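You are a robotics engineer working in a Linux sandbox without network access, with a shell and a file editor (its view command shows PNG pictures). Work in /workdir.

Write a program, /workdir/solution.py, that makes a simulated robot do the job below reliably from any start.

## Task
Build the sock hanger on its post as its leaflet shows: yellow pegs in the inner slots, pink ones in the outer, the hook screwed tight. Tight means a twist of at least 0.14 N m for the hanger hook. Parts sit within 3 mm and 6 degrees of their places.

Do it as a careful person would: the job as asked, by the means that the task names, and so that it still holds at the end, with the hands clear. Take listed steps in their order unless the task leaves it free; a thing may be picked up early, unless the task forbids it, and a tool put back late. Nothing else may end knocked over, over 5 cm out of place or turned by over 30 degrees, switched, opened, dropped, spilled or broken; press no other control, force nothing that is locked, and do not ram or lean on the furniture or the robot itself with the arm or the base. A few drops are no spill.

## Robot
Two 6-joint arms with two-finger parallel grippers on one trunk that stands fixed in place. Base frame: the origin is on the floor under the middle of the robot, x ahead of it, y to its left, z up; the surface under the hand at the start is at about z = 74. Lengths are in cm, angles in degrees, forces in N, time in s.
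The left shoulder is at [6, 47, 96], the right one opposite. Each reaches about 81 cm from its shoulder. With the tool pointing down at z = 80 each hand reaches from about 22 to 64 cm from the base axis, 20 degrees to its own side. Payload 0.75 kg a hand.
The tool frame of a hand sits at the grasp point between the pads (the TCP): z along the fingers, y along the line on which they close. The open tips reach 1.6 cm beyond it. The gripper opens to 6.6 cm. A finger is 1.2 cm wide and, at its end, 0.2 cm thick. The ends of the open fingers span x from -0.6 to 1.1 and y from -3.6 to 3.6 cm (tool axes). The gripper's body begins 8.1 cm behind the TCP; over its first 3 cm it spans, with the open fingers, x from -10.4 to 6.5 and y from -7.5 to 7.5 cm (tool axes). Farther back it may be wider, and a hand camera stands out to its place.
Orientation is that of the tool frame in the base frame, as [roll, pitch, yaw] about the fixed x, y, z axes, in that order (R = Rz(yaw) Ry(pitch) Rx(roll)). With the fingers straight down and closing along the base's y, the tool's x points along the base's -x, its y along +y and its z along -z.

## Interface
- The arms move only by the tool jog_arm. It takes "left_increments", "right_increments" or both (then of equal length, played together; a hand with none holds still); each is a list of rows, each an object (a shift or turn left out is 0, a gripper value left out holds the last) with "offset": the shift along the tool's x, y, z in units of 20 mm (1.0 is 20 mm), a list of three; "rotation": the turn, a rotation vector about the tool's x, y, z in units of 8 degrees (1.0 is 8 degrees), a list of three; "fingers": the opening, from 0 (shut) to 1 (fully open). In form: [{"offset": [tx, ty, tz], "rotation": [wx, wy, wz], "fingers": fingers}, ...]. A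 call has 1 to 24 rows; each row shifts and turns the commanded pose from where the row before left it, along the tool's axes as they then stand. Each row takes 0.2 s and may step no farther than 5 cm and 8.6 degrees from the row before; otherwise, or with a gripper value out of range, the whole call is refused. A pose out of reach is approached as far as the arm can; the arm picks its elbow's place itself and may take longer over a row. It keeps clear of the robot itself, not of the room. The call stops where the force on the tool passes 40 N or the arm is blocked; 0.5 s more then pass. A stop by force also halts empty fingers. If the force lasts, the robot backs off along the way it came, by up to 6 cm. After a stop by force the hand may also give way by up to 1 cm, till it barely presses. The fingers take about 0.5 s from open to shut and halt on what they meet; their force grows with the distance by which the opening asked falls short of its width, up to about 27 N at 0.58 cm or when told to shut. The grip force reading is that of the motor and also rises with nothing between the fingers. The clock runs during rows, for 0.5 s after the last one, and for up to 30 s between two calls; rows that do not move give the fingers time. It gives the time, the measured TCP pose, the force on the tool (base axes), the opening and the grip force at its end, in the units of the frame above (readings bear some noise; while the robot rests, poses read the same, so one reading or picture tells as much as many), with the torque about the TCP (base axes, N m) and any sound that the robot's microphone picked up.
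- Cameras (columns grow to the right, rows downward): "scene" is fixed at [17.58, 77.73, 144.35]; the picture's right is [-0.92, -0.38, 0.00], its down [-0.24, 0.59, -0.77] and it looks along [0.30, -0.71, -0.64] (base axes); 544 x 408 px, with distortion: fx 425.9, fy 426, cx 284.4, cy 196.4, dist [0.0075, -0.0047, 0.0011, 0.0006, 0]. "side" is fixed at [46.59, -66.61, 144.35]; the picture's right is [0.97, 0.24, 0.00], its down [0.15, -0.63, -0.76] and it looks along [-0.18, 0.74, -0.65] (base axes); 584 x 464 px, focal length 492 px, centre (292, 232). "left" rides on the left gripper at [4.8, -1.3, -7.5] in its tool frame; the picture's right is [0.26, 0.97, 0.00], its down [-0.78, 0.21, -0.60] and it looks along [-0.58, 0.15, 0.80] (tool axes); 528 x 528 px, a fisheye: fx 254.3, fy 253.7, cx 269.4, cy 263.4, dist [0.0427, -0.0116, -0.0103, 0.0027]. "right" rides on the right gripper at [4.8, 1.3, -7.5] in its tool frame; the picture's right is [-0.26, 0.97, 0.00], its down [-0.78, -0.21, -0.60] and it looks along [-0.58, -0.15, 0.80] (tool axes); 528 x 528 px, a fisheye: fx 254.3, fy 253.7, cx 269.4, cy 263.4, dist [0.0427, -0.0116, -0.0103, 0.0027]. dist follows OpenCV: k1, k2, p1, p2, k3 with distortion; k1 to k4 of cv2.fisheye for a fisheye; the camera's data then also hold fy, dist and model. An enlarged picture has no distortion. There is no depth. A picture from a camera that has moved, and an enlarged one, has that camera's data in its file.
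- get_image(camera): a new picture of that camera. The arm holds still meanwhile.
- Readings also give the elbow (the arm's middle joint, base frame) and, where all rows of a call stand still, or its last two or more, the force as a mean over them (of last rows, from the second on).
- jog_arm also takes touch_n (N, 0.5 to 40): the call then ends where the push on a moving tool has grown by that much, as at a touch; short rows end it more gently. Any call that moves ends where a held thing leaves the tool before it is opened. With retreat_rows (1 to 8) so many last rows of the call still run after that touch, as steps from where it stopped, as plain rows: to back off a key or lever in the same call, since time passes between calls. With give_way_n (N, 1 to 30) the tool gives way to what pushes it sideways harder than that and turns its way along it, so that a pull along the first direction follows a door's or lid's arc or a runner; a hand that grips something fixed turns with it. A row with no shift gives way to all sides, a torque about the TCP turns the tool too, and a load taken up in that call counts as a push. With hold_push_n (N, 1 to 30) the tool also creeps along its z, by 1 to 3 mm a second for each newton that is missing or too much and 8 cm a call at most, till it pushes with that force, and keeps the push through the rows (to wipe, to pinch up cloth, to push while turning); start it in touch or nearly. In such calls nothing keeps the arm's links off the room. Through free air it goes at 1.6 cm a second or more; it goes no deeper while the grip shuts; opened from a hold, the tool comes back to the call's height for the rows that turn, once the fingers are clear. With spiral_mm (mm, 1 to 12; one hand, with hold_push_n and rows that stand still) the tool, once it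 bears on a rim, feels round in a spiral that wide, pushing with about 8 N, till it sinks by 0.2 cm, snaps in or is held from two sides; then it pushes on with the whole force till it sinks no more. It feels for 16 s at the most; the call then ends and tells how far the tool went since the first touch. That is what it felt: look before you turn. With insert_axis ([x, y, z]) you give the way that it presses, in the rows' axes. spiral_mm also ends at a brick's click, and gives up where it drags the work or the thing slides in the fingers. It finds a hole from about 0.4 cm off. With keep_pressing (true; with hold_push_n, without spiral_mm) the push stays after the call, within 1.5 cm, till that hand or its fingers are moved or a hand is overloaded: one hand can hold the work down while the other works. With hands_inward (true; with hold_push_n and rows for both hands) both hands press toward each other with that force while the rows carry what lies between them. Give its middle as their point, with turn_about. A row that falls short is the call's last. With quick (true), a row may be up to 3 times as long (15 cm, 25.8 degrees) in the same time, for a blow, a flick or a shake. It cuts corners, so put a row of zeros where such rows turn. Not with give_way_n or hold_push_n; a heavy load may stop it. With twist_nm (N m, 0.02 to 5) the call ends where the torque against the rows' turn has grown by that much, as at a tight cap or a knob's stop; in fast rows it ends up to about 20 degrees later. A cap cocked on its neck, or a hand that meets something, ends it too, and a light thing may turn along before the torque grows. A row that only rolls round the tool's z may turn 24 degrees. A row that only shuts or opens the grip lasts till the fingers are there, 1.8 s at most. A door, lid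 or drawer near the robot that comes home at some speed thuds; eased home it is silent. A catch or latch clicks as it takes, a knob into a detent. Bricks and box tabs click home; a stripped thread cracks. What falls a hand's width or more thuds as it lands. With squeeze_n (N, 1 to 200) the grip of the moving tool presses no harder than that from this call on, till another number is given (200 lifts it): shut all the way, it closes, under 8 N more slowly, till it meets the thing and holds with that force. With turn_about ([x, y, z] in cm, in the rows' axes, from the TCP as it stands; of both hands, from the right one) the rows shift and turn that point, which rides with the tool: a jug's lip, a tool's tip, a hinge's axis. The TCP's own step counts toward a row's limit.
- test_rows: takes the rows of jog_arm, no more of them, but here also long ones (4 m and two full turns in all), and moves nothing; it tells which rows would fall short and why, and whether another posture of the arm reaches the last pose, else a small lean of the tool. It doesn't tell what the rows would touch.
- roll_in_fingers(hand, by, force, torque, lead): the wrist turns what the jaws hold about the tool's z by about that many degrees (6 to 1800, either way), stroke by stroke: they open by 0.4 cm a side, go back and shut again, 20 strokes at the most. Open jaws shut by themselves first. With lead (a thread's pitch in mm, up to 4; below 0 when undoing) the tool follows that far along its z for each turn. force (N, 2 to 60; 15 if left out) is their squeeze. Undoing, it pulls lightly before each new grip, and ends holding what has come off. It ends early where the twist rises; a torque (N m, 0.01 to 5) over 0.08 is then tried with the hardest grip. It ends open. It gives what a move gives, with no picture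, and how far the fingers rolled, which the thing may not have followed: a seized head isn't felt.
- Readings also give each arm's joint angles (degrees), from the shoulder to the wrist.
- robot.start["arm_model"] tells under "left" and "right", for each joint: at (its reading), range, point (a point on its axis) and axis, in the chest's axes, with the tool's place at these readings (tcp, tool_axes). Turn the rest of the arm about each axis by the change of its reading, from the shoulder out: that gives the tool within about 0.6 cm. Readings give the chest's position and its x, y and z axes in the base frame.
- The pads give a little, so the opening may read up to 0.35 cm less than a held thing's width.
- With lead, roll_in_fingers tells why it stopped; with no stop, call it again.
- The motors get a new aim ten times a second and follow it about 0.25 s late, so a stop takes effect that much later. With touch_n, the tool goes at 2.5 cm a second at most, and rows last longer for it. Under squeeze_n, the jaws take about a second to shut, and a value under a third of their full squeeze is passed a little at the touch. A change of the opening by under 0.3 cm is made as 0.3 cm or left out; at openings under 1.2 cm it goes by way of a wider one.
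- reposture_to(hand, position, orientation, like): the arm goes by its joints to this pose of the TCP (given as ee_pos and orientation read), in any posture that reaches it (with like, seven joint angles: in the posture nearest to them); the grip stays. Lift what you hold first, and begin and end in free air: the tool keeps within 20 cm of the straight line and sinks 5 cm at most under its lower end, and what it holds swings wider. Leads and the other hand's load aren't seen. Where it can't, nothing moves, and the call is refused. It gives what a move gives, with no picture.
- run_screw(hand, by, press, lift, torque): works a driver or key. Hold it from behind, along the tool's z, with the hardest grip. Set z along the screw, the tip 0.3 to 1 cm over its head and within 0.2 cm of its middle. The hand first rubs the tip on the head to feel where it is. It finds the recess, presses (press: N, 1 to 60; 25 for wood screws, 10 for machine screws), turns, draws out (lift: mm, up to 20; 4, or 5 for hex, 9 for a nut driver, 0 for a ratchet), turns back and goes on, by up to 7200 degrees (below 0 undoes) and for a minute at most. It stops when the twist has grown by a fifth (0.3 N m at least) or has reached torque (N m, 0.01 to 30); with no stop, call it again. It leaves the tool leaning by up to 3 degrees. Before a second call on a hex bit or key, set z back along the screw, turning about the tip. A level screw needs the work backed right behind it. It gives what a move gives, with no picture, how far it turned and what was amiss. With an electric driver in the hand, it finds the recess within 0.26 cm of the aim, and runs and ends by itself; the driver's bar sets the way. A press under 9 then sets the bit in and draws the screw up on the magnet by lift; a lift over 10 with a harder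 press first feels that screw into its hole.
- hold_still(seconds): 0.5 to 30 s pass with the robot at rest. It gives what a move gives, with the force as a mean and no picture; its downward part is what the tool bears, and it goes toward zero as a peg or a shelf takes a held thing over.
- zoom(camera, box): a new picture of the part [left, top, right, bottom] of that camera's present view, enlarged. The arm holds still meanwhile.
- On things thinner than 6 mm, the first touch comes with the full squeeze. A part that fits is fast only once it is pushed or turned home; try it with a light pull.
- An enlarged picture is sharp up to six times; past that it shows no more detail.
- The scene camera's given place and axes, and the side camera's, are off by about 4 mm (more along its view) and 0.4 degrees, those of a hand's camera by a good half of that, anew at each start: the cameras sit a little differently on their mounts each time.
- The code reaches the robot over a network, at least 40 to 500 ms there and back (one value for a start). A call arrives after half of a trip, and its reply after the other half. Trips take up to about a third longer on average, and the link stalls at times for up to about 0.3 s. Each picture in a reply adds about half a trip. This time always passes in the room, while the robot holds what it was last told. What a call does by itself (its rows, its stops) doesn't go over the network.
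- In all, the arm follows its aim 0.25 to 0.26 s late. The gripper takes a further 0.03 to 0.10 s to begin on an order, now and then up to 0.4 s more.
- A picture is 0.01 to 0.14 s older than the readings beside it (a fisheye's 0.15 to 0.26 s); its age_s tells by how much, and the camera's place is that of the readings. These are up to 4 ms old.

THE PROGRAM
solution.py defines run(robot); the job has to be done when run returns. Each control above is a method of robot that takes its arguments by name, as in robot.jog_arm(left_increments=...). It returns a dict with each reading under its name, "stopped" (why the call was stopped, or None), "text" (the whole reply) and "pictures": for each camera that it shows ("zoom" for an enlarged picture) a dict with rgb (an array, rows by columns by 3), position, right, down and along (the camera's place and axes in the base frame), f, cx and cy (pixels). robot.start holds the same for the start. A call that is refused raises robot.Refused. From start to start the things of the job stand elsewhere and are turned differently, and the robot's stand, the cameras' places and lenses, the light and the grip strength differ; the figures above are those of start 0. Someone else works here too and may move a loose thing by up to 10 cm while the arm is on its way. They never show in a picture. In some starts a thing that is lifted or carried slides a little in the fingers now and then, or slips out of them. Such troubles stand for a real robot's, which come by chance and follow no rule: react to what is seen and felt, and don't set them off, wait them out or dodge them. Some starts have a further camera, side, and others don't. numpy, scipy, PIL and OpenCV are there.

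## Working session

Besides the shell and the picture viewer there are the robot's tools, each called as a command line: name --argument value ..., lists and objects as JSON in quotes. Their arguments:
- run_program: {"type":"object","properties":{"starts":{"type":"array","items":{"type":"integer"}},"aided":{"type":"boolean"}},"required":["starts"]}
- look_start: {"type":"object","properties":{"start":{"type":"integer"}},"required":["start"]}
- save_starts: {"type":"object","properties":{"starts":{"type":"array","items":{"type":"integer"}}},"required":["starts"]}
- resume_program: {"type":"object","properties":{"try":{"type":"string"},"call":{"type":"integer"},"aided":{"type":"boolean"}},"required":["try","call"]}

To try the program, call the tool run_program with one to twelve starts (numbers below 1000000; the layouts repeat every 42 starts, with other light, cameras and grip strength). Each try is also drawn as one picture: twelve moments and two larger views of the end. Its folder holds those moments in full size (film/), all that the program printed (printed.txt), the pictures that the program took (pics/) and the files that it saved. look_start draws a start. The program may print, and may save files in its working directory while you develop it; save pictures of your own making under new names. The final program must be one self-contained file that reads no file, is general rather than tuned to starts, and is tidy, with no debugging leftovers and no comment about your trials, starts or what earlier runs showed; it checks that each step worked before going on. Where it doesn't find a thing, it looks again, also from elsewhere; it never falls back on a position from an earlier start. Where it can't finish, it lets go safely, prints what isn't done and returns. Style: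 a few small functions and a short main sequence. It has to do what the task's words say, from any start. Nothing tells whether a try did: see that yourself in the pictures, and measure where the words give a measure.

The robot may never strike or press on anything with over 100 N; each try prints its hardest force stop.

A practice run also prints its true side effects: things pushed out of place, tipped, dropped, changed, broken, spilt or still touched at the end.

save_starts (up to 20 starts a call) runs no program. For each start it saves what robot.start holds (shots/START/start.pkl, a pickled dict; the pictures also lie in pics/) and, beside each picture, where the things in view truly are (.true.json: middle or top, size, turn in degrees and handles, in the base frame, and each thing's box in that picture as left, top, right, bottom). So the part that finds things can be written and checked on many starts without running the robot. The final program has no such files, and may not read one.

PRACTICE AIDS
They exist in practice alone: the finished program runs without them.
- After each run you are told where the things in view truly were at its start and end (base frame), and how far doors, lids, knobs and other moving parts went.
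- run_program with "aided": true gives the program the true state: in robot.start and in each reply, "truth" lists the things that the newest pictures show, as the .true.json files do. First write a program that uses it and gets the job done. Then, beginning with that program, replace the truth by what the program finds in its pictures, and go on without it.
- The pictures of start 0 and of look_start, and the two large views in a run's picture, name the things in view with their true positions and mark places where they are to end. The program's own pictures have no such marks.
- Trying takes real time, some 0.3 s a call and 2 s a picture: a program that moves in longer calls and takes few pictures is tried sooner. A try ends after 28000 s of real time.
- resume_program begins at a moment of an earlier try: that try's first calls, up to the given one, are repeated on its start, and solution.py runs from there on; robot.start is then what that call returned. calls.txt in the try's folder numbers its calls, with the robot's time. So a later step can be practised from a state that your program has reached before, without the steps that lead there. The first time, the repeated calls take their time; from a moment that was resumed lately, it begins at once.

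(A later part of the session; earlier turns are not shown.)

```bash
cd /workdir && ls && wc -l src/*.py dev/*.py && cat runs/013_start0/log.txt | cut -c1-260 | tail -120
```

```text
a.png
b.png
build.py
dev
mont.py
pics
runs
shots
solution.py
src
start0
summ.py
  169 src/10_geometry.py
   98 src/20_parts.py
  191 src/30_vision.py
   37 src/40_kinematics.py
  124 src/50_hand.py
   68 src/60_scene.py
  136 src/70_finding.py
   70 src/80_planning.py
   48 dev/base0.py
   57 dev/base1.py
    4 dev/env.py
   39 dev/hooks.py
   41 dev/shapes0.py
   10 dev/show.py
   43 dev/t1.py
   22 dev/t10.py
   19 dev/t2.py
   14 dev/t3.py
   43 dev/t4.py
   10 dev/t5.py
   35 dev/t6.py
   18 dev/t7.py
   40 dev/t8.py
   14 dev/t9.py
   18 dev/viz.py
   41 dev/x1.py
   39 dev/x2.py
   31 dev/x3.py
   18 dev/x4.py
   16 dev/x5.py
   18 dev/x6.py
   16 dev/x7.py
   64 dev/x8.py
 1611 total
  44.2 LOOK 10 right call 24
  46.7 r 8  q [ 64.  19.  95. -32.  34. -41.] p [34.94 -0.63 94.91] err [-0.02  0.06 -0.08] lag [ 0.1  -1.23  0.46 -0.49 -0.45  0.76] F [2.4, 4.5, -0.9] [-0.11, 0.06, -0.08] w 6.61 
  46.7 LOOK 11 right call 26
  51.8 r 21  q [ 48.  18. 100.  37.  31.  35.] p [36.69 -3.84 93.39] err [0.19 0.03 0.02] lag [-0.01 -1.24  0.58  0.44 -0.35 -0.15] F [3.9, 3.3, -0.7] [-0.08, 0.04, 0.05] w 6.61 
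  51.8 LOOK 12 right call 28
  54.3 r 8  q [ 69.  20.  97. -38.  34. 148.] p [31.77  0.33 93.57] err [-0.05  0.04  0.2 ] lag [-0.02  0.54 -0.27 -0.31 -0.3   0.13] F [-1.0, -3.9, -1.3] [0.14, 0.03, 0.04] w 6.61 
  54.3 LOOK 13 right call 30
  58.9 r 18  q [ 20. -19. 100.   1.  95.  -0.] p [ 31.47 -37.75 110.92] err [-0.08 -0.05  0.33] lag [ 0.31 -0.38  0.27 -0.33  0.41  0.19] F [2.2, 3.0, 1.2] [-0.02, -0.12, 0.0] w 6.61 
  58.9 hub [39.71  6.05 84.68] [  0.    0.  -44.4]
  58.9 plans 34
  58.9 PLAN 0.2500000596046448 left [2.93 0.   1.8 ] [  0. 180.   0.] [0. 0. 0.] [ -0.  -0. -90.] 4.568060987000001
  60.8 l 1  q [-19. -19. 101.   0.  97.   3.] p [ 30.69  38.57 110.9 ] err [-0.31  0.39  0.22] lag [-0.86 -0.08 -0.17  0.74  0.04 -0.73] F [-0.1, 0.4, -1.6] [-0.05, -0.1, 0.04] w 3.8 
  63.7 l 11  q [-15.  -6. 142.  -1.  43.  75.] p [28.73 40.35 84.59] err [ 0.02 -0.32 -0.19] lag [ 0.02  0.02  0.2   1.23  0.35 -0.7 ] F [1.1, -0.2, 2.5] [0.0, 0.12, 0.02] w 3.8 
  63.7 LOOK 14 left call 34
  63.7   locate ARM n 1 m 0.77 s 0.99 mid [28.87 35.4  76.87] moved [ 0.16 -0.05 -0.62] [-0.1 -0.   0.7] 
  65.8 l 7  q [-16.   2. 144.  -2.  33.  75.] p [28.83 40.29 80.75] err [ 0.02 -0.34  0.09] lag [ 0.11  0.53  0.43  1.48 -0.45 -1.32] F [0.7, 0.3, 2.1] [0.03, 0.14, 0.0] w 3.8 
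  66.9 l 3  q [-16.   2. 144.  -0.  33.  74.] p [28.85 40.55 80.65] err [ 0.04 -0.08 -0.01] lag [ 0.15  0.49  0.39  1.4  -0.22 -1.08] F [-0.6, -0.6, 1.2] [-0.02, -0.09, 0.02] w 3.8 
  66.9 LOOK 15 left call 37
  66.9   locate ARM n 1 m 0.76 s 1.00 mid [28.88 35.39 76.85] moved [ 0.01 -0.01 -0.02] [-0.1 -0.2 -0. ] 
  68.4 l 4  q [-16.   6. 145.  -1.  29.  74.] p [28.75 40.56 79.01] err [-0.06 -0.05 -0.13] lag [ 0.07  0.31  0.21  1.62  0.05 -1.08] F [0.6, 0.6, 2.3] [0.02, 0.11, -0.02] w 3.8 
  69.4 l 1  q [-16.   6. 145.  -1.  29.  74.] p [28.73 40.56 78.99] err [-0.08 -0.05 -0.15] lag [ 0.08  0.29  0.17  1.64  0.11 -1.39] F [-1.0, 0.9, 7.6] [-0.09, 0.02, -0.01] w 2.09 
  71.2 l 6  q [-16.  -2. 144.  -0.  38.  74.] p [28.9  40.54 82.73] err [ 0.09 -0.07  0.09] lag [ 0.06 -0.69 -0.51  1.48  0.41 -1.29] F [-0.3, 0.2, -3.6] [-0.04, -0.13, 0.0] w 2.09 
  71.2 LOOK 16 left call 41
  71.2   locate ARM n 1 m 0.73 s 0.95 mid [29.06 35.36 80.58] moved [0.07 0.05 0.11] [ 0.2 -0.1  0.4] 
  76.6 l 23  q [-54.  40.  58.   0.  82.  81.] p [37.56  3.73 90.98] err [-0.04 -0.21  0.12] lag [ 0.15  0.13  0.4   0.2  -0.42  0.09] F [-4.8, 5.0, -0.6] [-0.12, -0.08, -0.03] w 2.09 
  76.6 LOOK 17 left call 43
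  76.6   locate ARM n 1 m 0.73 s 0.94 mid [33.95  0.09 88.89] moved [-0.02  0.07  0.11] [ 0.5  0.1 -0.1] 
  76.6   locate HUB n 1 m 0.81 s 0.84 mid [39.68  6.05 85.05] moved [-0.02  0.    0.02] [-0.4  0.  -0.1] 
  76.6   TRUE [34.5, 0.0, 88.6] -135.0 1 hub [40.2, 6.0, 83.4]
  76.6   rel [0.15 0.11 4.76] [-0.69  0.8   0.05] est mid [-5.73 -6.    4.15]
  78.2 l 4  q [-54.  40.  61.  -0.  79.  81.] p [37.56  3.65 89.53] err [-0.   -0.22  0.06] lag [ 0.27  0.1   1.13 -0.08 -0.77  0.19] F [0.5, -0.4, 1.7] [0.14, 0.04, -0.02] w 2.09 
  79.3 l 3  q [-54.  40.  61.  -1.  78.  82.] p [37.56  3.87 89.09] err [-0.01  0.01 -0.38] lag [ 0.19 -0.21  0.94  0.07 -0.54  0.05] F [1.2, -1.9, 0.9] [0.11, 0.03, 0.02] w 2.09 
  80.5 l 3  q [-54.  40.  61.  -1.  78.  82.] p [37.55  3.88 89.07] err [-0.02  0.02 -0.4 ] lag [ 0.17 -0.58  0.98  0.13 -0.54 -0.01] F [0.0, -0.7, 0.1] [-0.05, -0.06, 0.01] w 2.09 
  80.5 LOOK 18 left call 47
  80.5   locate ARM n 1 m 0.74 s 0.94 mid [33.92  0.21 87.04] moved [-0.01 -0.05 -0.01] [-0.  -0.1  0. ] 
  80.5   locate HUB n 1 m 0.79 s 0.87 mid [39.72  6.04 85.07] moved [ 0.01 -0.01  0.04] [-0.3  0.   0. ] 
  80.5   TRUE [34.4, 0.2, 86.7] -135.0 0 hub [40.2, 6.0, 83.4]
  80.5   rel [ 0.08 -0.03  2.78] [-0.2  -0.03 -0.13] est mid [-5.8  -5.83  2.28]
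  81.8 l 3  q [-54.  40.  62.  -1.  78.  81.] p [37.5   3.86 88.78] err [-0.1   0.02 -0.  ] lag [ 0.24  0.01  0.67  0.17 -0.48  0.09] F [0.0, 0.5, 0.6] [0.03, 0.0, 0.01] w 2.09 
  81.8 LOOK 19 left call 49
  81.8   locate ARM n 1 m 0.74 s 0.94 mid [33.92  0.19 86.78] moved [-0.   -0.03  0.01] [ 0.   0.1 -0. ] 
  81.8   locate HUB n 1 m 0.81 s 0.85 mid [39.72  6.03 85.06] moved [ 0.01 -0.01  0.03] [-0.5 -0.  -0. ] 
  81.8   TRUE [34.4, 0.2, 86.5] -135.0 1 hub [40.2, 6.0, 83.4]
  81.8   rel [ 0.1  -0.05  2.5 ] [-0.36 -0.06  0.17] est mid [-5.8  -5.86  2.01]
  83.2 l 3  q [-54.  40.  62.  -1.  77.  81.] p [37.52  3.93 88.62] err [-0.07  0.09 -0.16] lag [ 0.2  -0.86  0.57  0.1  -0.42  0.14] F [3.0, -4.0, -0.4] [0.09, 0.03, 0.01] w 2.09 
  84.3 l 3  q [-54.  40.  62.  -1.  77.  81.] p [37.52  3.93 88.63] err [-0.07  0.09 -0.15] lag [ 0.19 -0.83  0.27  0.13 -0.32  0.2 ] F [1.3, -2.0, -0.3] [0.03, 0.0, 0.04] w 2.09 
  85.5 l 3  q [-54.  40.  62.  -1.  77.  81.] p [37.53  3.93 88.66] err [-0.06  0.09 -0.12] lag [ 0.17 -0.79  0.04  0.16 -0.27  0.25] F [-0.2, -0.5, -2.1] [-0.08, -0.06, 0.01] w 2.09 
 103.7 l 2 {'hold_push_n': 10, 'spiral_mm': 3, 'insert_axis': [0.01484266540162235, -0.006148622204603231, 0.9998709365356909]} q [-54.  39.  65.  -1.  73.  82.] p [37.74  3.52 88.25] err [ 0.16 -0.32 -0.52] lag [ 0.24  0.11 -2.44  0.18  4.04 -0.29] F [3.7, -6
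 103.7    TEXT ['left_mean force: [-0.39, -0.26, 8.62]', 'right_mean force: [0.7, 0.42, 0.15]', "left joints allow a turn about the tool's z of: [90.0, -250.0]", 'the left tool went since the first touch: [-0.05, 0.03, -0.13]']
 103.7   after push [0.14 0.44 1.96] [ 2.51 -0.43 -0.47]
 104.6 l 1  q [-54.  39.  66.  -1.  73.  82.] p [37.48  3.91 87.69] err [-0.26  0.4  -0.56] lag [-0.02 -0.04 -1.   -0.03  0.03  0.35] F [0.3, -0.5, 1.5] [0.04, -0.02, 0.0] w 3.25 
 106.6 l 7  q [-53.  37.  62.  -0.  80.  81.] p [37.43  4.61 91.93] err [ 0.    0.5  -0.76] lag [ 0.13 -1.85 -1.38 -0.05  0.19  0.34] F [-0.1, 0.0, -2.4] [-0.1, -0.07, 0.0] w 3.19 
 106.6 LOOK 20 left call 56
 106.6   locate ARM n 11 m 0.34 s 0.81 mid [32.08  0.49 86.41] moved [-1.85  0.24  0.71] [-11.4   0.8  -8.3] REJECTED
 106.6   locate HUB n 1 m 0.77 s 0.86 mid [39.76  6.05 85.1 ] moved [0.05 0.   0.07] [-0.3  0.1 -0.2] 
 106.6   TRUE [36.5, 1.9, 80.6] -123.0 61 hub [40.2, 6.0, 83.4]
 106.6 plans 12
 106.6 PLAN 0.37736332416534424 left [1.91 0.   1.79] [178.5   0.   23.5] [0. 0. 0.] [ 0.  0. 90.] 5.955969516
 108.3 l 1  q [-53.  37.  62.  -0.  80.  81.] p [37.47  4.61 92.01] err [ 0.04  0.5  -0.67] lag [ 0.1  -1.8  -1.32 -0.07  0.16  0.32] F [1.0, -1.0, -3.1] [-0.02, -0.03, 0.0] w 3.8 
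 113.2 l 21  q [-37.  48.  56.  -3.  82. -26.] p [47.59 14.02 83.88] err [-0.2   0.78 -0.52] lag [-0.31  0.32 -1.86  0.02  0.09 -0.09] F [-0.2, 1.1, 0.6] [0.01, 0.01, 0.0] w 3.8 
 113.2 LOOK 21 left call 59
 113.2   locate ARM n 1 m 0.81 s 0.99 mid [41.68 14.61 75.78] moved [ 0.07  0.06 -0.4 ] [ 1.1 -1.3  0.4] 
 115.1 l 6  q [-38.  50.  61.  -1.  75. -27.] p [47.14 14.28 79.88] err [-0.26  0.96 -0.74] lag [-0.61  0.32 -1.56  0.29  0.1  -0.2 ] F [1.3, -0.3, 2.6] [-0.03, 0.09, 0.01] w 3.8 
 116.2 l 3  q [-39.  50.  61.  -1.  75. -27.] p [47.   13.63 80.06] err [-0.41  0.31 -0.56] lag [-0.33  0.24 -2.27 -0.11  0.24  0.09] F [-3.1, 2.1, -0.4] [0.01, -0.04, 0.01] w 3.8 
 117.4 l 3  q [-39.  50.  60.  -1.  75. -27.] p [47.17 13.41 80.31] err [-0.24  0.08 -0.32] lag [-0.22  0.19 -2.3  -0.14  0.4   0.24] F [-4.8, 3.2, 0.9] [-0.03, -0.13, 0.0] w 3.8 
 118.6 l 3  q [-39.  50.  60.  -1.  75. -27.] p [47.18 13.4  80.31] err [-0.23  0.07 -0.32] lag [-0.12  0.11 -2.24 -0.24  0.53  0.41] F [-4.1, 2.3, 0.1] [-0.04, -0.11, 0.0] w 3.8 
 118.6 LOOK 22 left call 64
 118.6   locate ARM n 1 m 0.79 s 0.99 mid [41.68 14.57 75.73] moved [ 0.   -0.05 -0.06] [-0.4  0.2 -0.3] 
 120.1 l 4  q [-39.  51.  61.  -2.  73. -26.] p [47.04 13.17 79.  ] err [-0.25 -0.16 -0.06] lag [ 0.03  0.29 -2.04 -0.31  0.48  0.59] F [-2.6, 1.7, 0.9] [-0.03, -0.08, 0.02] w 3.8 
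 121.3 l 3  q [-39.  51.  61.  -2.  73. -26.] p [47.02 13.21 78.9 ] err [-0.27 -0.12 -0.16] lag [ 0.18  0.28 -2.1  -0.1   0.62  0.43] F [-1.6, 0.6, 0.4] [0.01, -0.03, -0.01] w 3.8 
 122.4 l 3  q [-39.  51.  61.  -2.  73. -26.] p [47.23 13.49 78.88] err [-0.07  0.15 -0.18] lag [ 0.    0.25 -2.09 -0.01  0.71  0.19] F [-2.3, 1.9, 0.7] [-0.04, -0.07, 0.05] w 3.8 
 123.6 l 3  q [-39.  51.  61.  -2.  73. -26.] p [47.23 13.5  78.86] err [-0.07  0.16 -0.2 ] lag [-0.12  0.24 -2.13  0.11  0.85  0.06] F [0.2, -0.6, 1.2] [-0.03, -0.02, -0.01] w 3.8 
 124.6 l 1  q [-39.  51.  61.  -2.  73. -26.] p [47.24 13.53 78.85] err [-0.06  0.19 -0.21] lag [-0.12  0.21 -2.1   0.02  0.8   0.09] F [-0.2, 0.6, 3.2] [-0.03, -0.01, 0.01] w 2.09 
 126.3 l 6  q [-39.  49.  58.  -2.  78. -26.] p [47.23 13.46 82.33] err [-0.06  0.13 -0.23] lag [-0.07 -1.92 -1.78  0.06  0.14  0.1 ] F [0.2, 0.0, -2.4] [-0.07, -0.14, -0.01] w 2.09 
 126.3 LOOK 23 left call 71
 126.3   locate ARM n 1 m 0.77 s 0.84 mid [41.64 14.64 79.29] moved [ 0.07 -0.09  0.21] [-0.4  0.2  0.9] 
 131.8 l 23  q [-54.  40.  60.  15.  83.  79.] p [40.93  7.93 90.  ] err [-0.17  0.4  -0.79] lag [-0.2  -0.64 -0.53  0.38 -0.47  0.09] F [-2.4, 3.8, -1.4] [-0.01, -0.04, -0.02] w 2.09 
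 131.8 LOOK 24 left call 73
 131.8   locate ARM n 1 m 0.70 s 0.85 mid [45.11 12.26 87.98] moved [-0.07 -0.08  0.05] [-0.2  0.4 -0.1] 
 131.8   locate HUB n 11 m 0.55 s 0.19 mid [39.39  6.21 85.06] moved [-0.32  0.16  0.02] [-4.1 -8.2  7.2] REJECTED
 131.8   TRUE [45.7, 12.2, 87.7] 45.0 3 hub [40.2, 6.0, 83.4]
 131.8   rel [0.07 0.45 3.81] [2.1  0.14 0.18] est mid [5.4  6.21 3.29]
 133.8 l 5  q [-54.  41.  61.  16.  81.  78.] p [41.31  7.78 88.9 ] err [ 0.13  0.26 -0.47] lag [-0.28 -0.71  0.19  0.14 -0.98  0.2 ] F [0.7, -1.1, 1.9] [0.11, 0.1, 0.04] w 2.09 
 134.9 l 3  q [-54.  41.  63.  15.  80.  78.] p [41.21  7.77 88.33] err [ 0.04  0.25 -1.04] lag [-0.44 -1.36 -0.48  0.18 -0.27  0.03] F [3.8, -4.5, 3.3] [0.08, 0.12, 0.05] w 2.09 
 136.1 l 3  q [-54.  41.  62.  15.  80.  78.] p [40.91  7.76 88.41] err [-0.26  0.24 -0.96] lag [-0.33 -2.02 -0.79  0.23 -0.55  0.07] F [-0.1, 0.2, -2.2] [-0.1, -0.06, -0.03] w 2.09 
 136.1 LOOK 25 left call 77
 136.1   locate ARM n 1 m 0.69 s 0.85 mid [45.13 12.08 86.4 ] moved [ 0.01 -0.06 -0.04] [ 0.1 -0.1 -0. ] 
 136.1   locate HUB n 11 m 0.52 s 0.21 mid [39.49  6.12 84.83] moved [-0.22  0.07 -0.2 ] [-8.1 -7.4  4.9] 
 136.1   TRUE [45.7, 12.0, 86.1] 45.0 3 hub [40.2, 6.0, 83.4]
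 136.1   rel [ 0.03 -0.26  2.37] [12.32 -0.98 -4.89] est mid [6.33 5.23 1.94]
 137.9 l 4  q [-55.  32.  78.  18.  64.  67.] p [40.46  7.82 89.14] err [-0.19 -0.04  0.69] lag [-0.25 -1.69 -0.74  0.34 -0.43 -0.2 ] F [3.2, -5.3, -0.6] [0.05, 0.11, 0.03] w 2.09 
 139.1 l 3  q [-55.  32.  78.  18.  63.  66.] p [40.48  7.79 89.16] err [-0.17 -0.07  0.71] lag [-0.12 -0.88 -1.03  0.43 -0.39  0.03] F [-1.9, 2.2, -0.7] [-0.16, -0.02, 0.0] w 2.09 
 140.3 l 3  q [-55.  32.  78.  18.  64.  66.] p [40.51  7.82 89.09] err [-0.14 -0.04  0.65] lag [-0.01 -0.18 -1.25  0.47 -0.45  0.18] F [-1.9, 4.3, 0.0] [0.01, 0.08, 0.04] w 2.09 
 140.3 LOOK 26 left call 81
 140.3   locate ARM n 1 m 0.70 s 0.85 mid [44.65 12.14 86.98] moved [-0.02 -0.08  0.01] [-0.4  0.3 -0.3] 
 140.3   locate HUB n 1 m 0.65 s 0.23 mid [39.83  5.97 85.05] moved [ 0.12 -0.08  0.02] [ 0.4  0.2 -0.1] 
 140.3   TRUE [45.2, 12.1, 86.6] 50.0 10 hub [40.2, 6.0, 83.4]
 140.3   rel [-0.33  0.35  3.02] [-12.04   1.47   4.86] est mid [4.8  6.19 2.25]
 141.8 l 4  q [-54.  42.  61.  16.  80.  78.] p [41.34  7.51 88.28] err [ 0.03  0.08 -0.36] lag [-0.    0.1  -1.87  0.03  0.26  0.39] F [-4.8, 5.4, -0.3] [-0.1, -0.07, -0.03] w 2.09 
 143.0 l 3  q [-54.  42.  60.  16.  81.  78.] p [41.41  7.43 88.53] err [ 0.1   0.   -0.11] lag [-0.06 -0.38 -1.09  0.   -0.37  0.24] F [-3.8, 4.6, -0.8] [-0.07, -0.06, -0.03] w 2.09 
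 144.2 l 3  q [-54.  42.  61.  15.  81.  78.] p [41.33  7.33 88.5 ] err [ 0.02 -0.1  -0.14] lag [-0.12 -0.77 -0.56  0.36 -0.64  0.16] F [-1.0, -0.3, 0.5] [0.14, 0.1, 0.02] w 2.09 
 161.5 l 2 {'hold_push_n': 10, 'spiral_mm': 3, 'insert_axis': [-0.2657385793629533, 0.006290803586734091, 0.9640246019829536]} q [-54.  41.  63.  16.  78.  78.] p [41.14  7.43 88.28] err [-0.17  0.01 -0.36] lag [ 0.25  0.51 -3.43 -0.52  1.92  0.42] F [-2.0, 2.
 161.5    TEXT ['left_mean force: [0.49, 0.09, 8.84]', 'right_mean force: [0.12, 0.08, -0.01]', "left joints allow a turn about the tool's z of: [100.0, -250.0]", 'the left tool went since the first touch: [-0.41, 0.27, -0.06]']
 161.5   after push [-0.1   0.15  2.13] [-0.77 -0.26 -0.85]
 162.5 l 1  q [-54.  41.  64.  16.  78.  78.] p [41.   7.3 87.9] err [-0.14 -0.13 -0.38] lag [-0.03 -0.29 -0.1   0.64  0.37 -0.54] F [-0.5, 0.0, 0.2] [0.04, -0.01, 0.05] w 3.19 
 164.5 l 7  q [-56.  39.  57.  15.  85.  79.] p [40.07  5.92 92.7 ] err [ 0.05 -0.49 -0.02] lag [-0.1  -2.03 -0.77  0.18  0.46  0.89] F [1.8, -1.8, -1.5] [-0.08, -0.1, 0.01] w 3.19 
 164.5 LOOK 27 left call 88
 164.5   locate ARM n 11 m 0.30 s 0.95 mid [44.74 11.07 84.24] moved [-0.6  -0.47 -1.7 ] [ 0.9 -1.6 -3.9] REJECTED
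 164.5   locate HUB n 1 m 0.73 s 0.52 mid [39.73  5.95 84.95] moved [ 0.02 -0.1  -0.09] [-0.2 -0.7  0.7] 
 164.5   TRUE [44.3, 10.4, 80.3] 48.0 55 hub [40.2, 6.0, 83.4]
 164.5 plans 0
 164.5 Traceback (most recent call last):
  File "solution.py", line 1006, in run
    c,hand,g,k=direct(scene,part,scene.hub.pose@np.array(seats)); seat=seats.pop(k); say('PLAN',c,hand.name,pp(g.pose),pp(seat),time.process_time()-t0)
               ~~~~~~^^^^^^^^^^^^^^^^^^^^^^^^^^^^^^^^^^^^^^^^^^^
  File "solution.py", line 995, in direct
    say('plans',len(out)); return min(out,key=lambda o:o[0])
                                  ~~~^^^^^^^^^^^^^^^^^^^^^^^
ValueError: min() iterable argument is empty
```

```bash
cd /workdir && cat dev/x8.py dev/hooks.py; ls runs/013_start0
```

```text
def A(c,yaw,tilt): return shift(np.array(c))@turn(yaw*Z)@turn(tilt*Y)@shift(-ARM.middle)
def take(scene,hand,part,g):
    hand.set_fingers(g.width+SPARE)
    scene.travel(hand,hand.joints_for(part.pose@g.pose@shift(-BACK*Z)))
    for back,reach in((1.5,1.5),(0,0.6)):
        p=locate(scene,hand,hand.look(around(part,reach)),part,reach)
        if p is not None: part.pose=p
        hand.line_to(part.pose@g.pose@shift(-back*Z)); hand.settle(0.2)
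    hand.set_fingers(0); hand.held,hand.grip=part,inv(g.pose)
    hand.line_to(shift((DEPTH[part.shape]+1.5)*Z)@hand.pose_at(hand.target))
    part.pose=hand.pose@hand.grip
    p=locate(scene,hand,hand.look(around(part,1)),part,1)
    if p is not None: hand.grip=inv(hand.pose)@p; part.pose=p
def tr(part):
    n={ARM:'hanger arm',HOOK:'hook'}.get(part.shape,'peg'); c=apply(part.pose,part.shape.middle)
    t=min(truth(n),key=lambda t:norm(c-t['centre']),default=None); h=truth('hub')
    if t: say('  TRUE',t['centre'],t['yaw'],t['tilt'],'hub',h and h[0]['centre'])
def hover(scene,hand,part,target,seat):
    d=DEPTH[part.shape]
    scene.travel(hand,hand.joints_for(shift((d+2.5)*Z)@target.pose@seat@inv(hand.grip)))
    for h in (1.2,0.5,0.5):
        view=hand.look(np.vstack([around(part,0.7),around(target,0.7)]))
        p=locate(scene,hand,view,part,1.0)
        if p is not None: hand.grip=inv(view.pose@inv(hand.mount))@p; part.pose=p
        t=locate(scene,hand,view,target,1.0)
        goal=(target.pose if t is None else t)@seat
        tr(part); say('  rel',(inv(goal)@part.pose)[:3,3],rotvec(inv(goal)@part.pose),'est mid',apply(shift(-scene.hub.pose[:3,3])@target.pose@inv(target.pose if t is None else t)@part.pose,part.shape.middle))
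        hand.line_to(shift((d+h)*Z)@goal@inv(hand.grip),step=0.7); hand.settle(0.12,2)
    return goal
def push(hand,goal,force=10,mm=3):
    hand.jog([{}]*2,hold_push_n=force,spiral_mm=mm,insert_axis=(hand.pose[:3,:3].T@-Z).tolist()); hand.restart()
    say('  after push',(inv(goal)@hand.held.pose)[:3,3],rotvec(inv(goal)@hand.held.pose))
def release(scene,hand,part,g,target):
    hand.set_fingers(g.width+1); hand.held=None
    hand.line_to(hand.pose@shift(-BACK*Z))
    view=hand.look(np.vstack([around(part,0.7),around(target,0.7)])); p=locate(scene,hand,view,part,1.0); t=locate(scene,hand,view,target,1.0); tr(part)
    if p is not None and t is not None: say('  seated',pp(inv(t)@p)); part.pose=target.pose@inv(t)@p
def direct(scene,part,goals):
    out=[]
    for hand in scene.hands:
        for g in GRASPS[part.shape]:
            if g.awkward<9 and (c:=pick_cost(scene,hand,part,g))<np.inf:
                c2,k=best_goal(scene,hand,part,g,goals)
                if c2<np.inf: out.append((c+c2,hand,g,k))
    say('plans',len(out)); return min(out,key=lambda o:o[0])
def run(robot):
    robot=Tap(robot); scene=Scene(robot); t0=time.process_time()
    try:
        for hand in scene.hands[::-1]: scene.park(hand)
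        find_hub(scene); calibrate(scene); say('hub',pp(scene.hub.pose))
        S=shift(scene.hub.pose[:3,3]-[40.2,6,84])
        arms=[Part(ARM,S@A(*a)) for a in(([29.2,35.4,76.8],-90,0),([42.1,14.5,75.5],168,9),([53.8,14,75.5],-101,9))]
        scene.parts+=arms+[Part(ARM,S@A([47.4,27.7,75.8],146,0))]
        seats=[turn(90*k*Z) for k in range(4)]
        for part in arms:
            c,hand,g,k=direct(scene,part,scene.hub.pose@np.array(seats)); seat=seats.pop(k); say('PLAN',c,hand.name,pp(g.pose),pp(seat),time.process_time()-t0)
            take(scene,hand,part,g); goal=hover(scene,hand,part,scene.hub,seat); push(hand,goal); release(scene,hand,part,g,scene.hub)
        scene.park(hand)
        hook=Part(HOOK,S@shift(np.array([30.7,-19,74.9]))@turn(90*Z)); scene.parts.append(hook)
        seats=[shift(Z)@turn(30*k*Z) for k in range(12)]
        c,hand,g,k=direct(scene,hook,scene.hub.pose@np.array(seats)); say('PLAN',c,hand.name,pp(g.pose),pp(seats[k]),time.process_time()-t0)
        take(scene,hand,hook,g); goal=hover(scene,hand,hook,scene.hub,seats[k]); push(hand,goal); hand.look(around(hook,2)); tr(hook); release(scene,hand,hook,g,scene.hub)
    except Exception: say(traceback.format_exc()); print('EXC')
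    finally: dump()
import pickle,time,traceback
np.set_printoptions(precision=2,suppress=True,linewidth=250)
LOG=open('log.txt','w'); DUMP=[]; TRUTH=[None]; NOW=[0.0]
def say(*a): print('%6.1f'%NOW[0],*a,file=LOG,flush=True)
def pp(T): return '%s %s'%(T[:3,3],rotvec(T).round(1))
_jog=Hand.jog
def jog(self,rows,**o):
    r=_jog(self,rows,**o); NOW[0]=self.reply['t']; T=self.pose_at(self.target)
    say(self.name[0],len(rows),o or '','q',self.joints.round(),'p',self.pose[:3,3],'err',self.pose[:3,3]-T[:3,3],'lag',self.aim-self.reading,'F',self.reply[self.name+'_ft_force'],self.reply[self.name+'_moment'],'w',self.opening,r or '')
    if o or r: say('   TEXT',[l for l in self.reply['text'].split('\n') if not any(k in l for k in('_ee_pos','_orientation','_ft_force','_moment','_grip_','_joint angles','_elbow','chest ')) and not l.startswith('t:')])
    return r
Hand.jog=jog
class Tap:
    def __init__(s,robot): s.__dict__.update(r=robot,n=0,pics=0,start=robot.start,Refused=robot.Refused); TRUTH[0]=robot.start.get('truth')
    def __getattr__(s,k):
        f=getattr(s.r,k)
        def g(**a):
            r=f(**a); s.n+=1
            if r.get('pictures'): s.pics+=1; TRUTH[0]=r.get('truth'); s.last=list(r['pictures'].values())[0]
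            return r
        return g
_look=Hand.look
def look(self,points=None):
    v=_look(self,points); v.id=len(DUMP); v.hand=self.name
    DUMP.append(dict(hand=self.name,pic={k:x for k,x in self.robot.last.items() if k!='rgb'},jpg=cv2.imencode('.png',v.rgb)[1],pose=v.pose,mount=self.mount,opening=self.opening,truth=TRUTH[0],call=self.robot.n,t=NOW[0],fits=[]))
    say('LOOK',v.id,self.name,'call',self.robot.n); return v
Hand.look=look
def dump(): pickle.dump(DUMP,open('views.pkl','wb'))
def truth(name): return [t for t in TRUTH[0] or [] if name in t['name']]
def sname(s): return {HUB:'HUB',ARM:'ARM',HOOK:'HOOK',PEGS['yellow']:"PEGS['yellow']",PEGS['pink']:"PEGS['pink']"}.get(s)
LASTFIT=[]
_fit=fit
def fit(view,shape,pose,*a,**k):
    f=_fit(view,shape,pose,*a,**k); LASTFIT.append(f); return f
_locate=locate
def locate(scene,hand,view,part,*a,**k):
    LASTFIT.clear(); r=_locate(scene,hand,view,part,*a,**k); f=max(LASTFIT,key=lambda f:f.match)
    DUMP[view.id]['fits'].append((sname(part.shape),f.pose,f.match,f.share,inv(view.pose)@part.pose)); T=view.pose@f.pose; m=part.shape.middle
    say('  locate',sname(part.shape),'n',len(LASTFIT),'m %.2f s %.2f'%(f.match,f.share),'mid',apply(T,m),'moved',apply(T,m)-apply(part.pose,m),rotvec(T@inv(part.pose)).round(1),'' if r is not None else 'REJECTED'); return r
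calls.txt
film
film.png
log.txt
pics
printed.txt
solution.py
views.pkl
```

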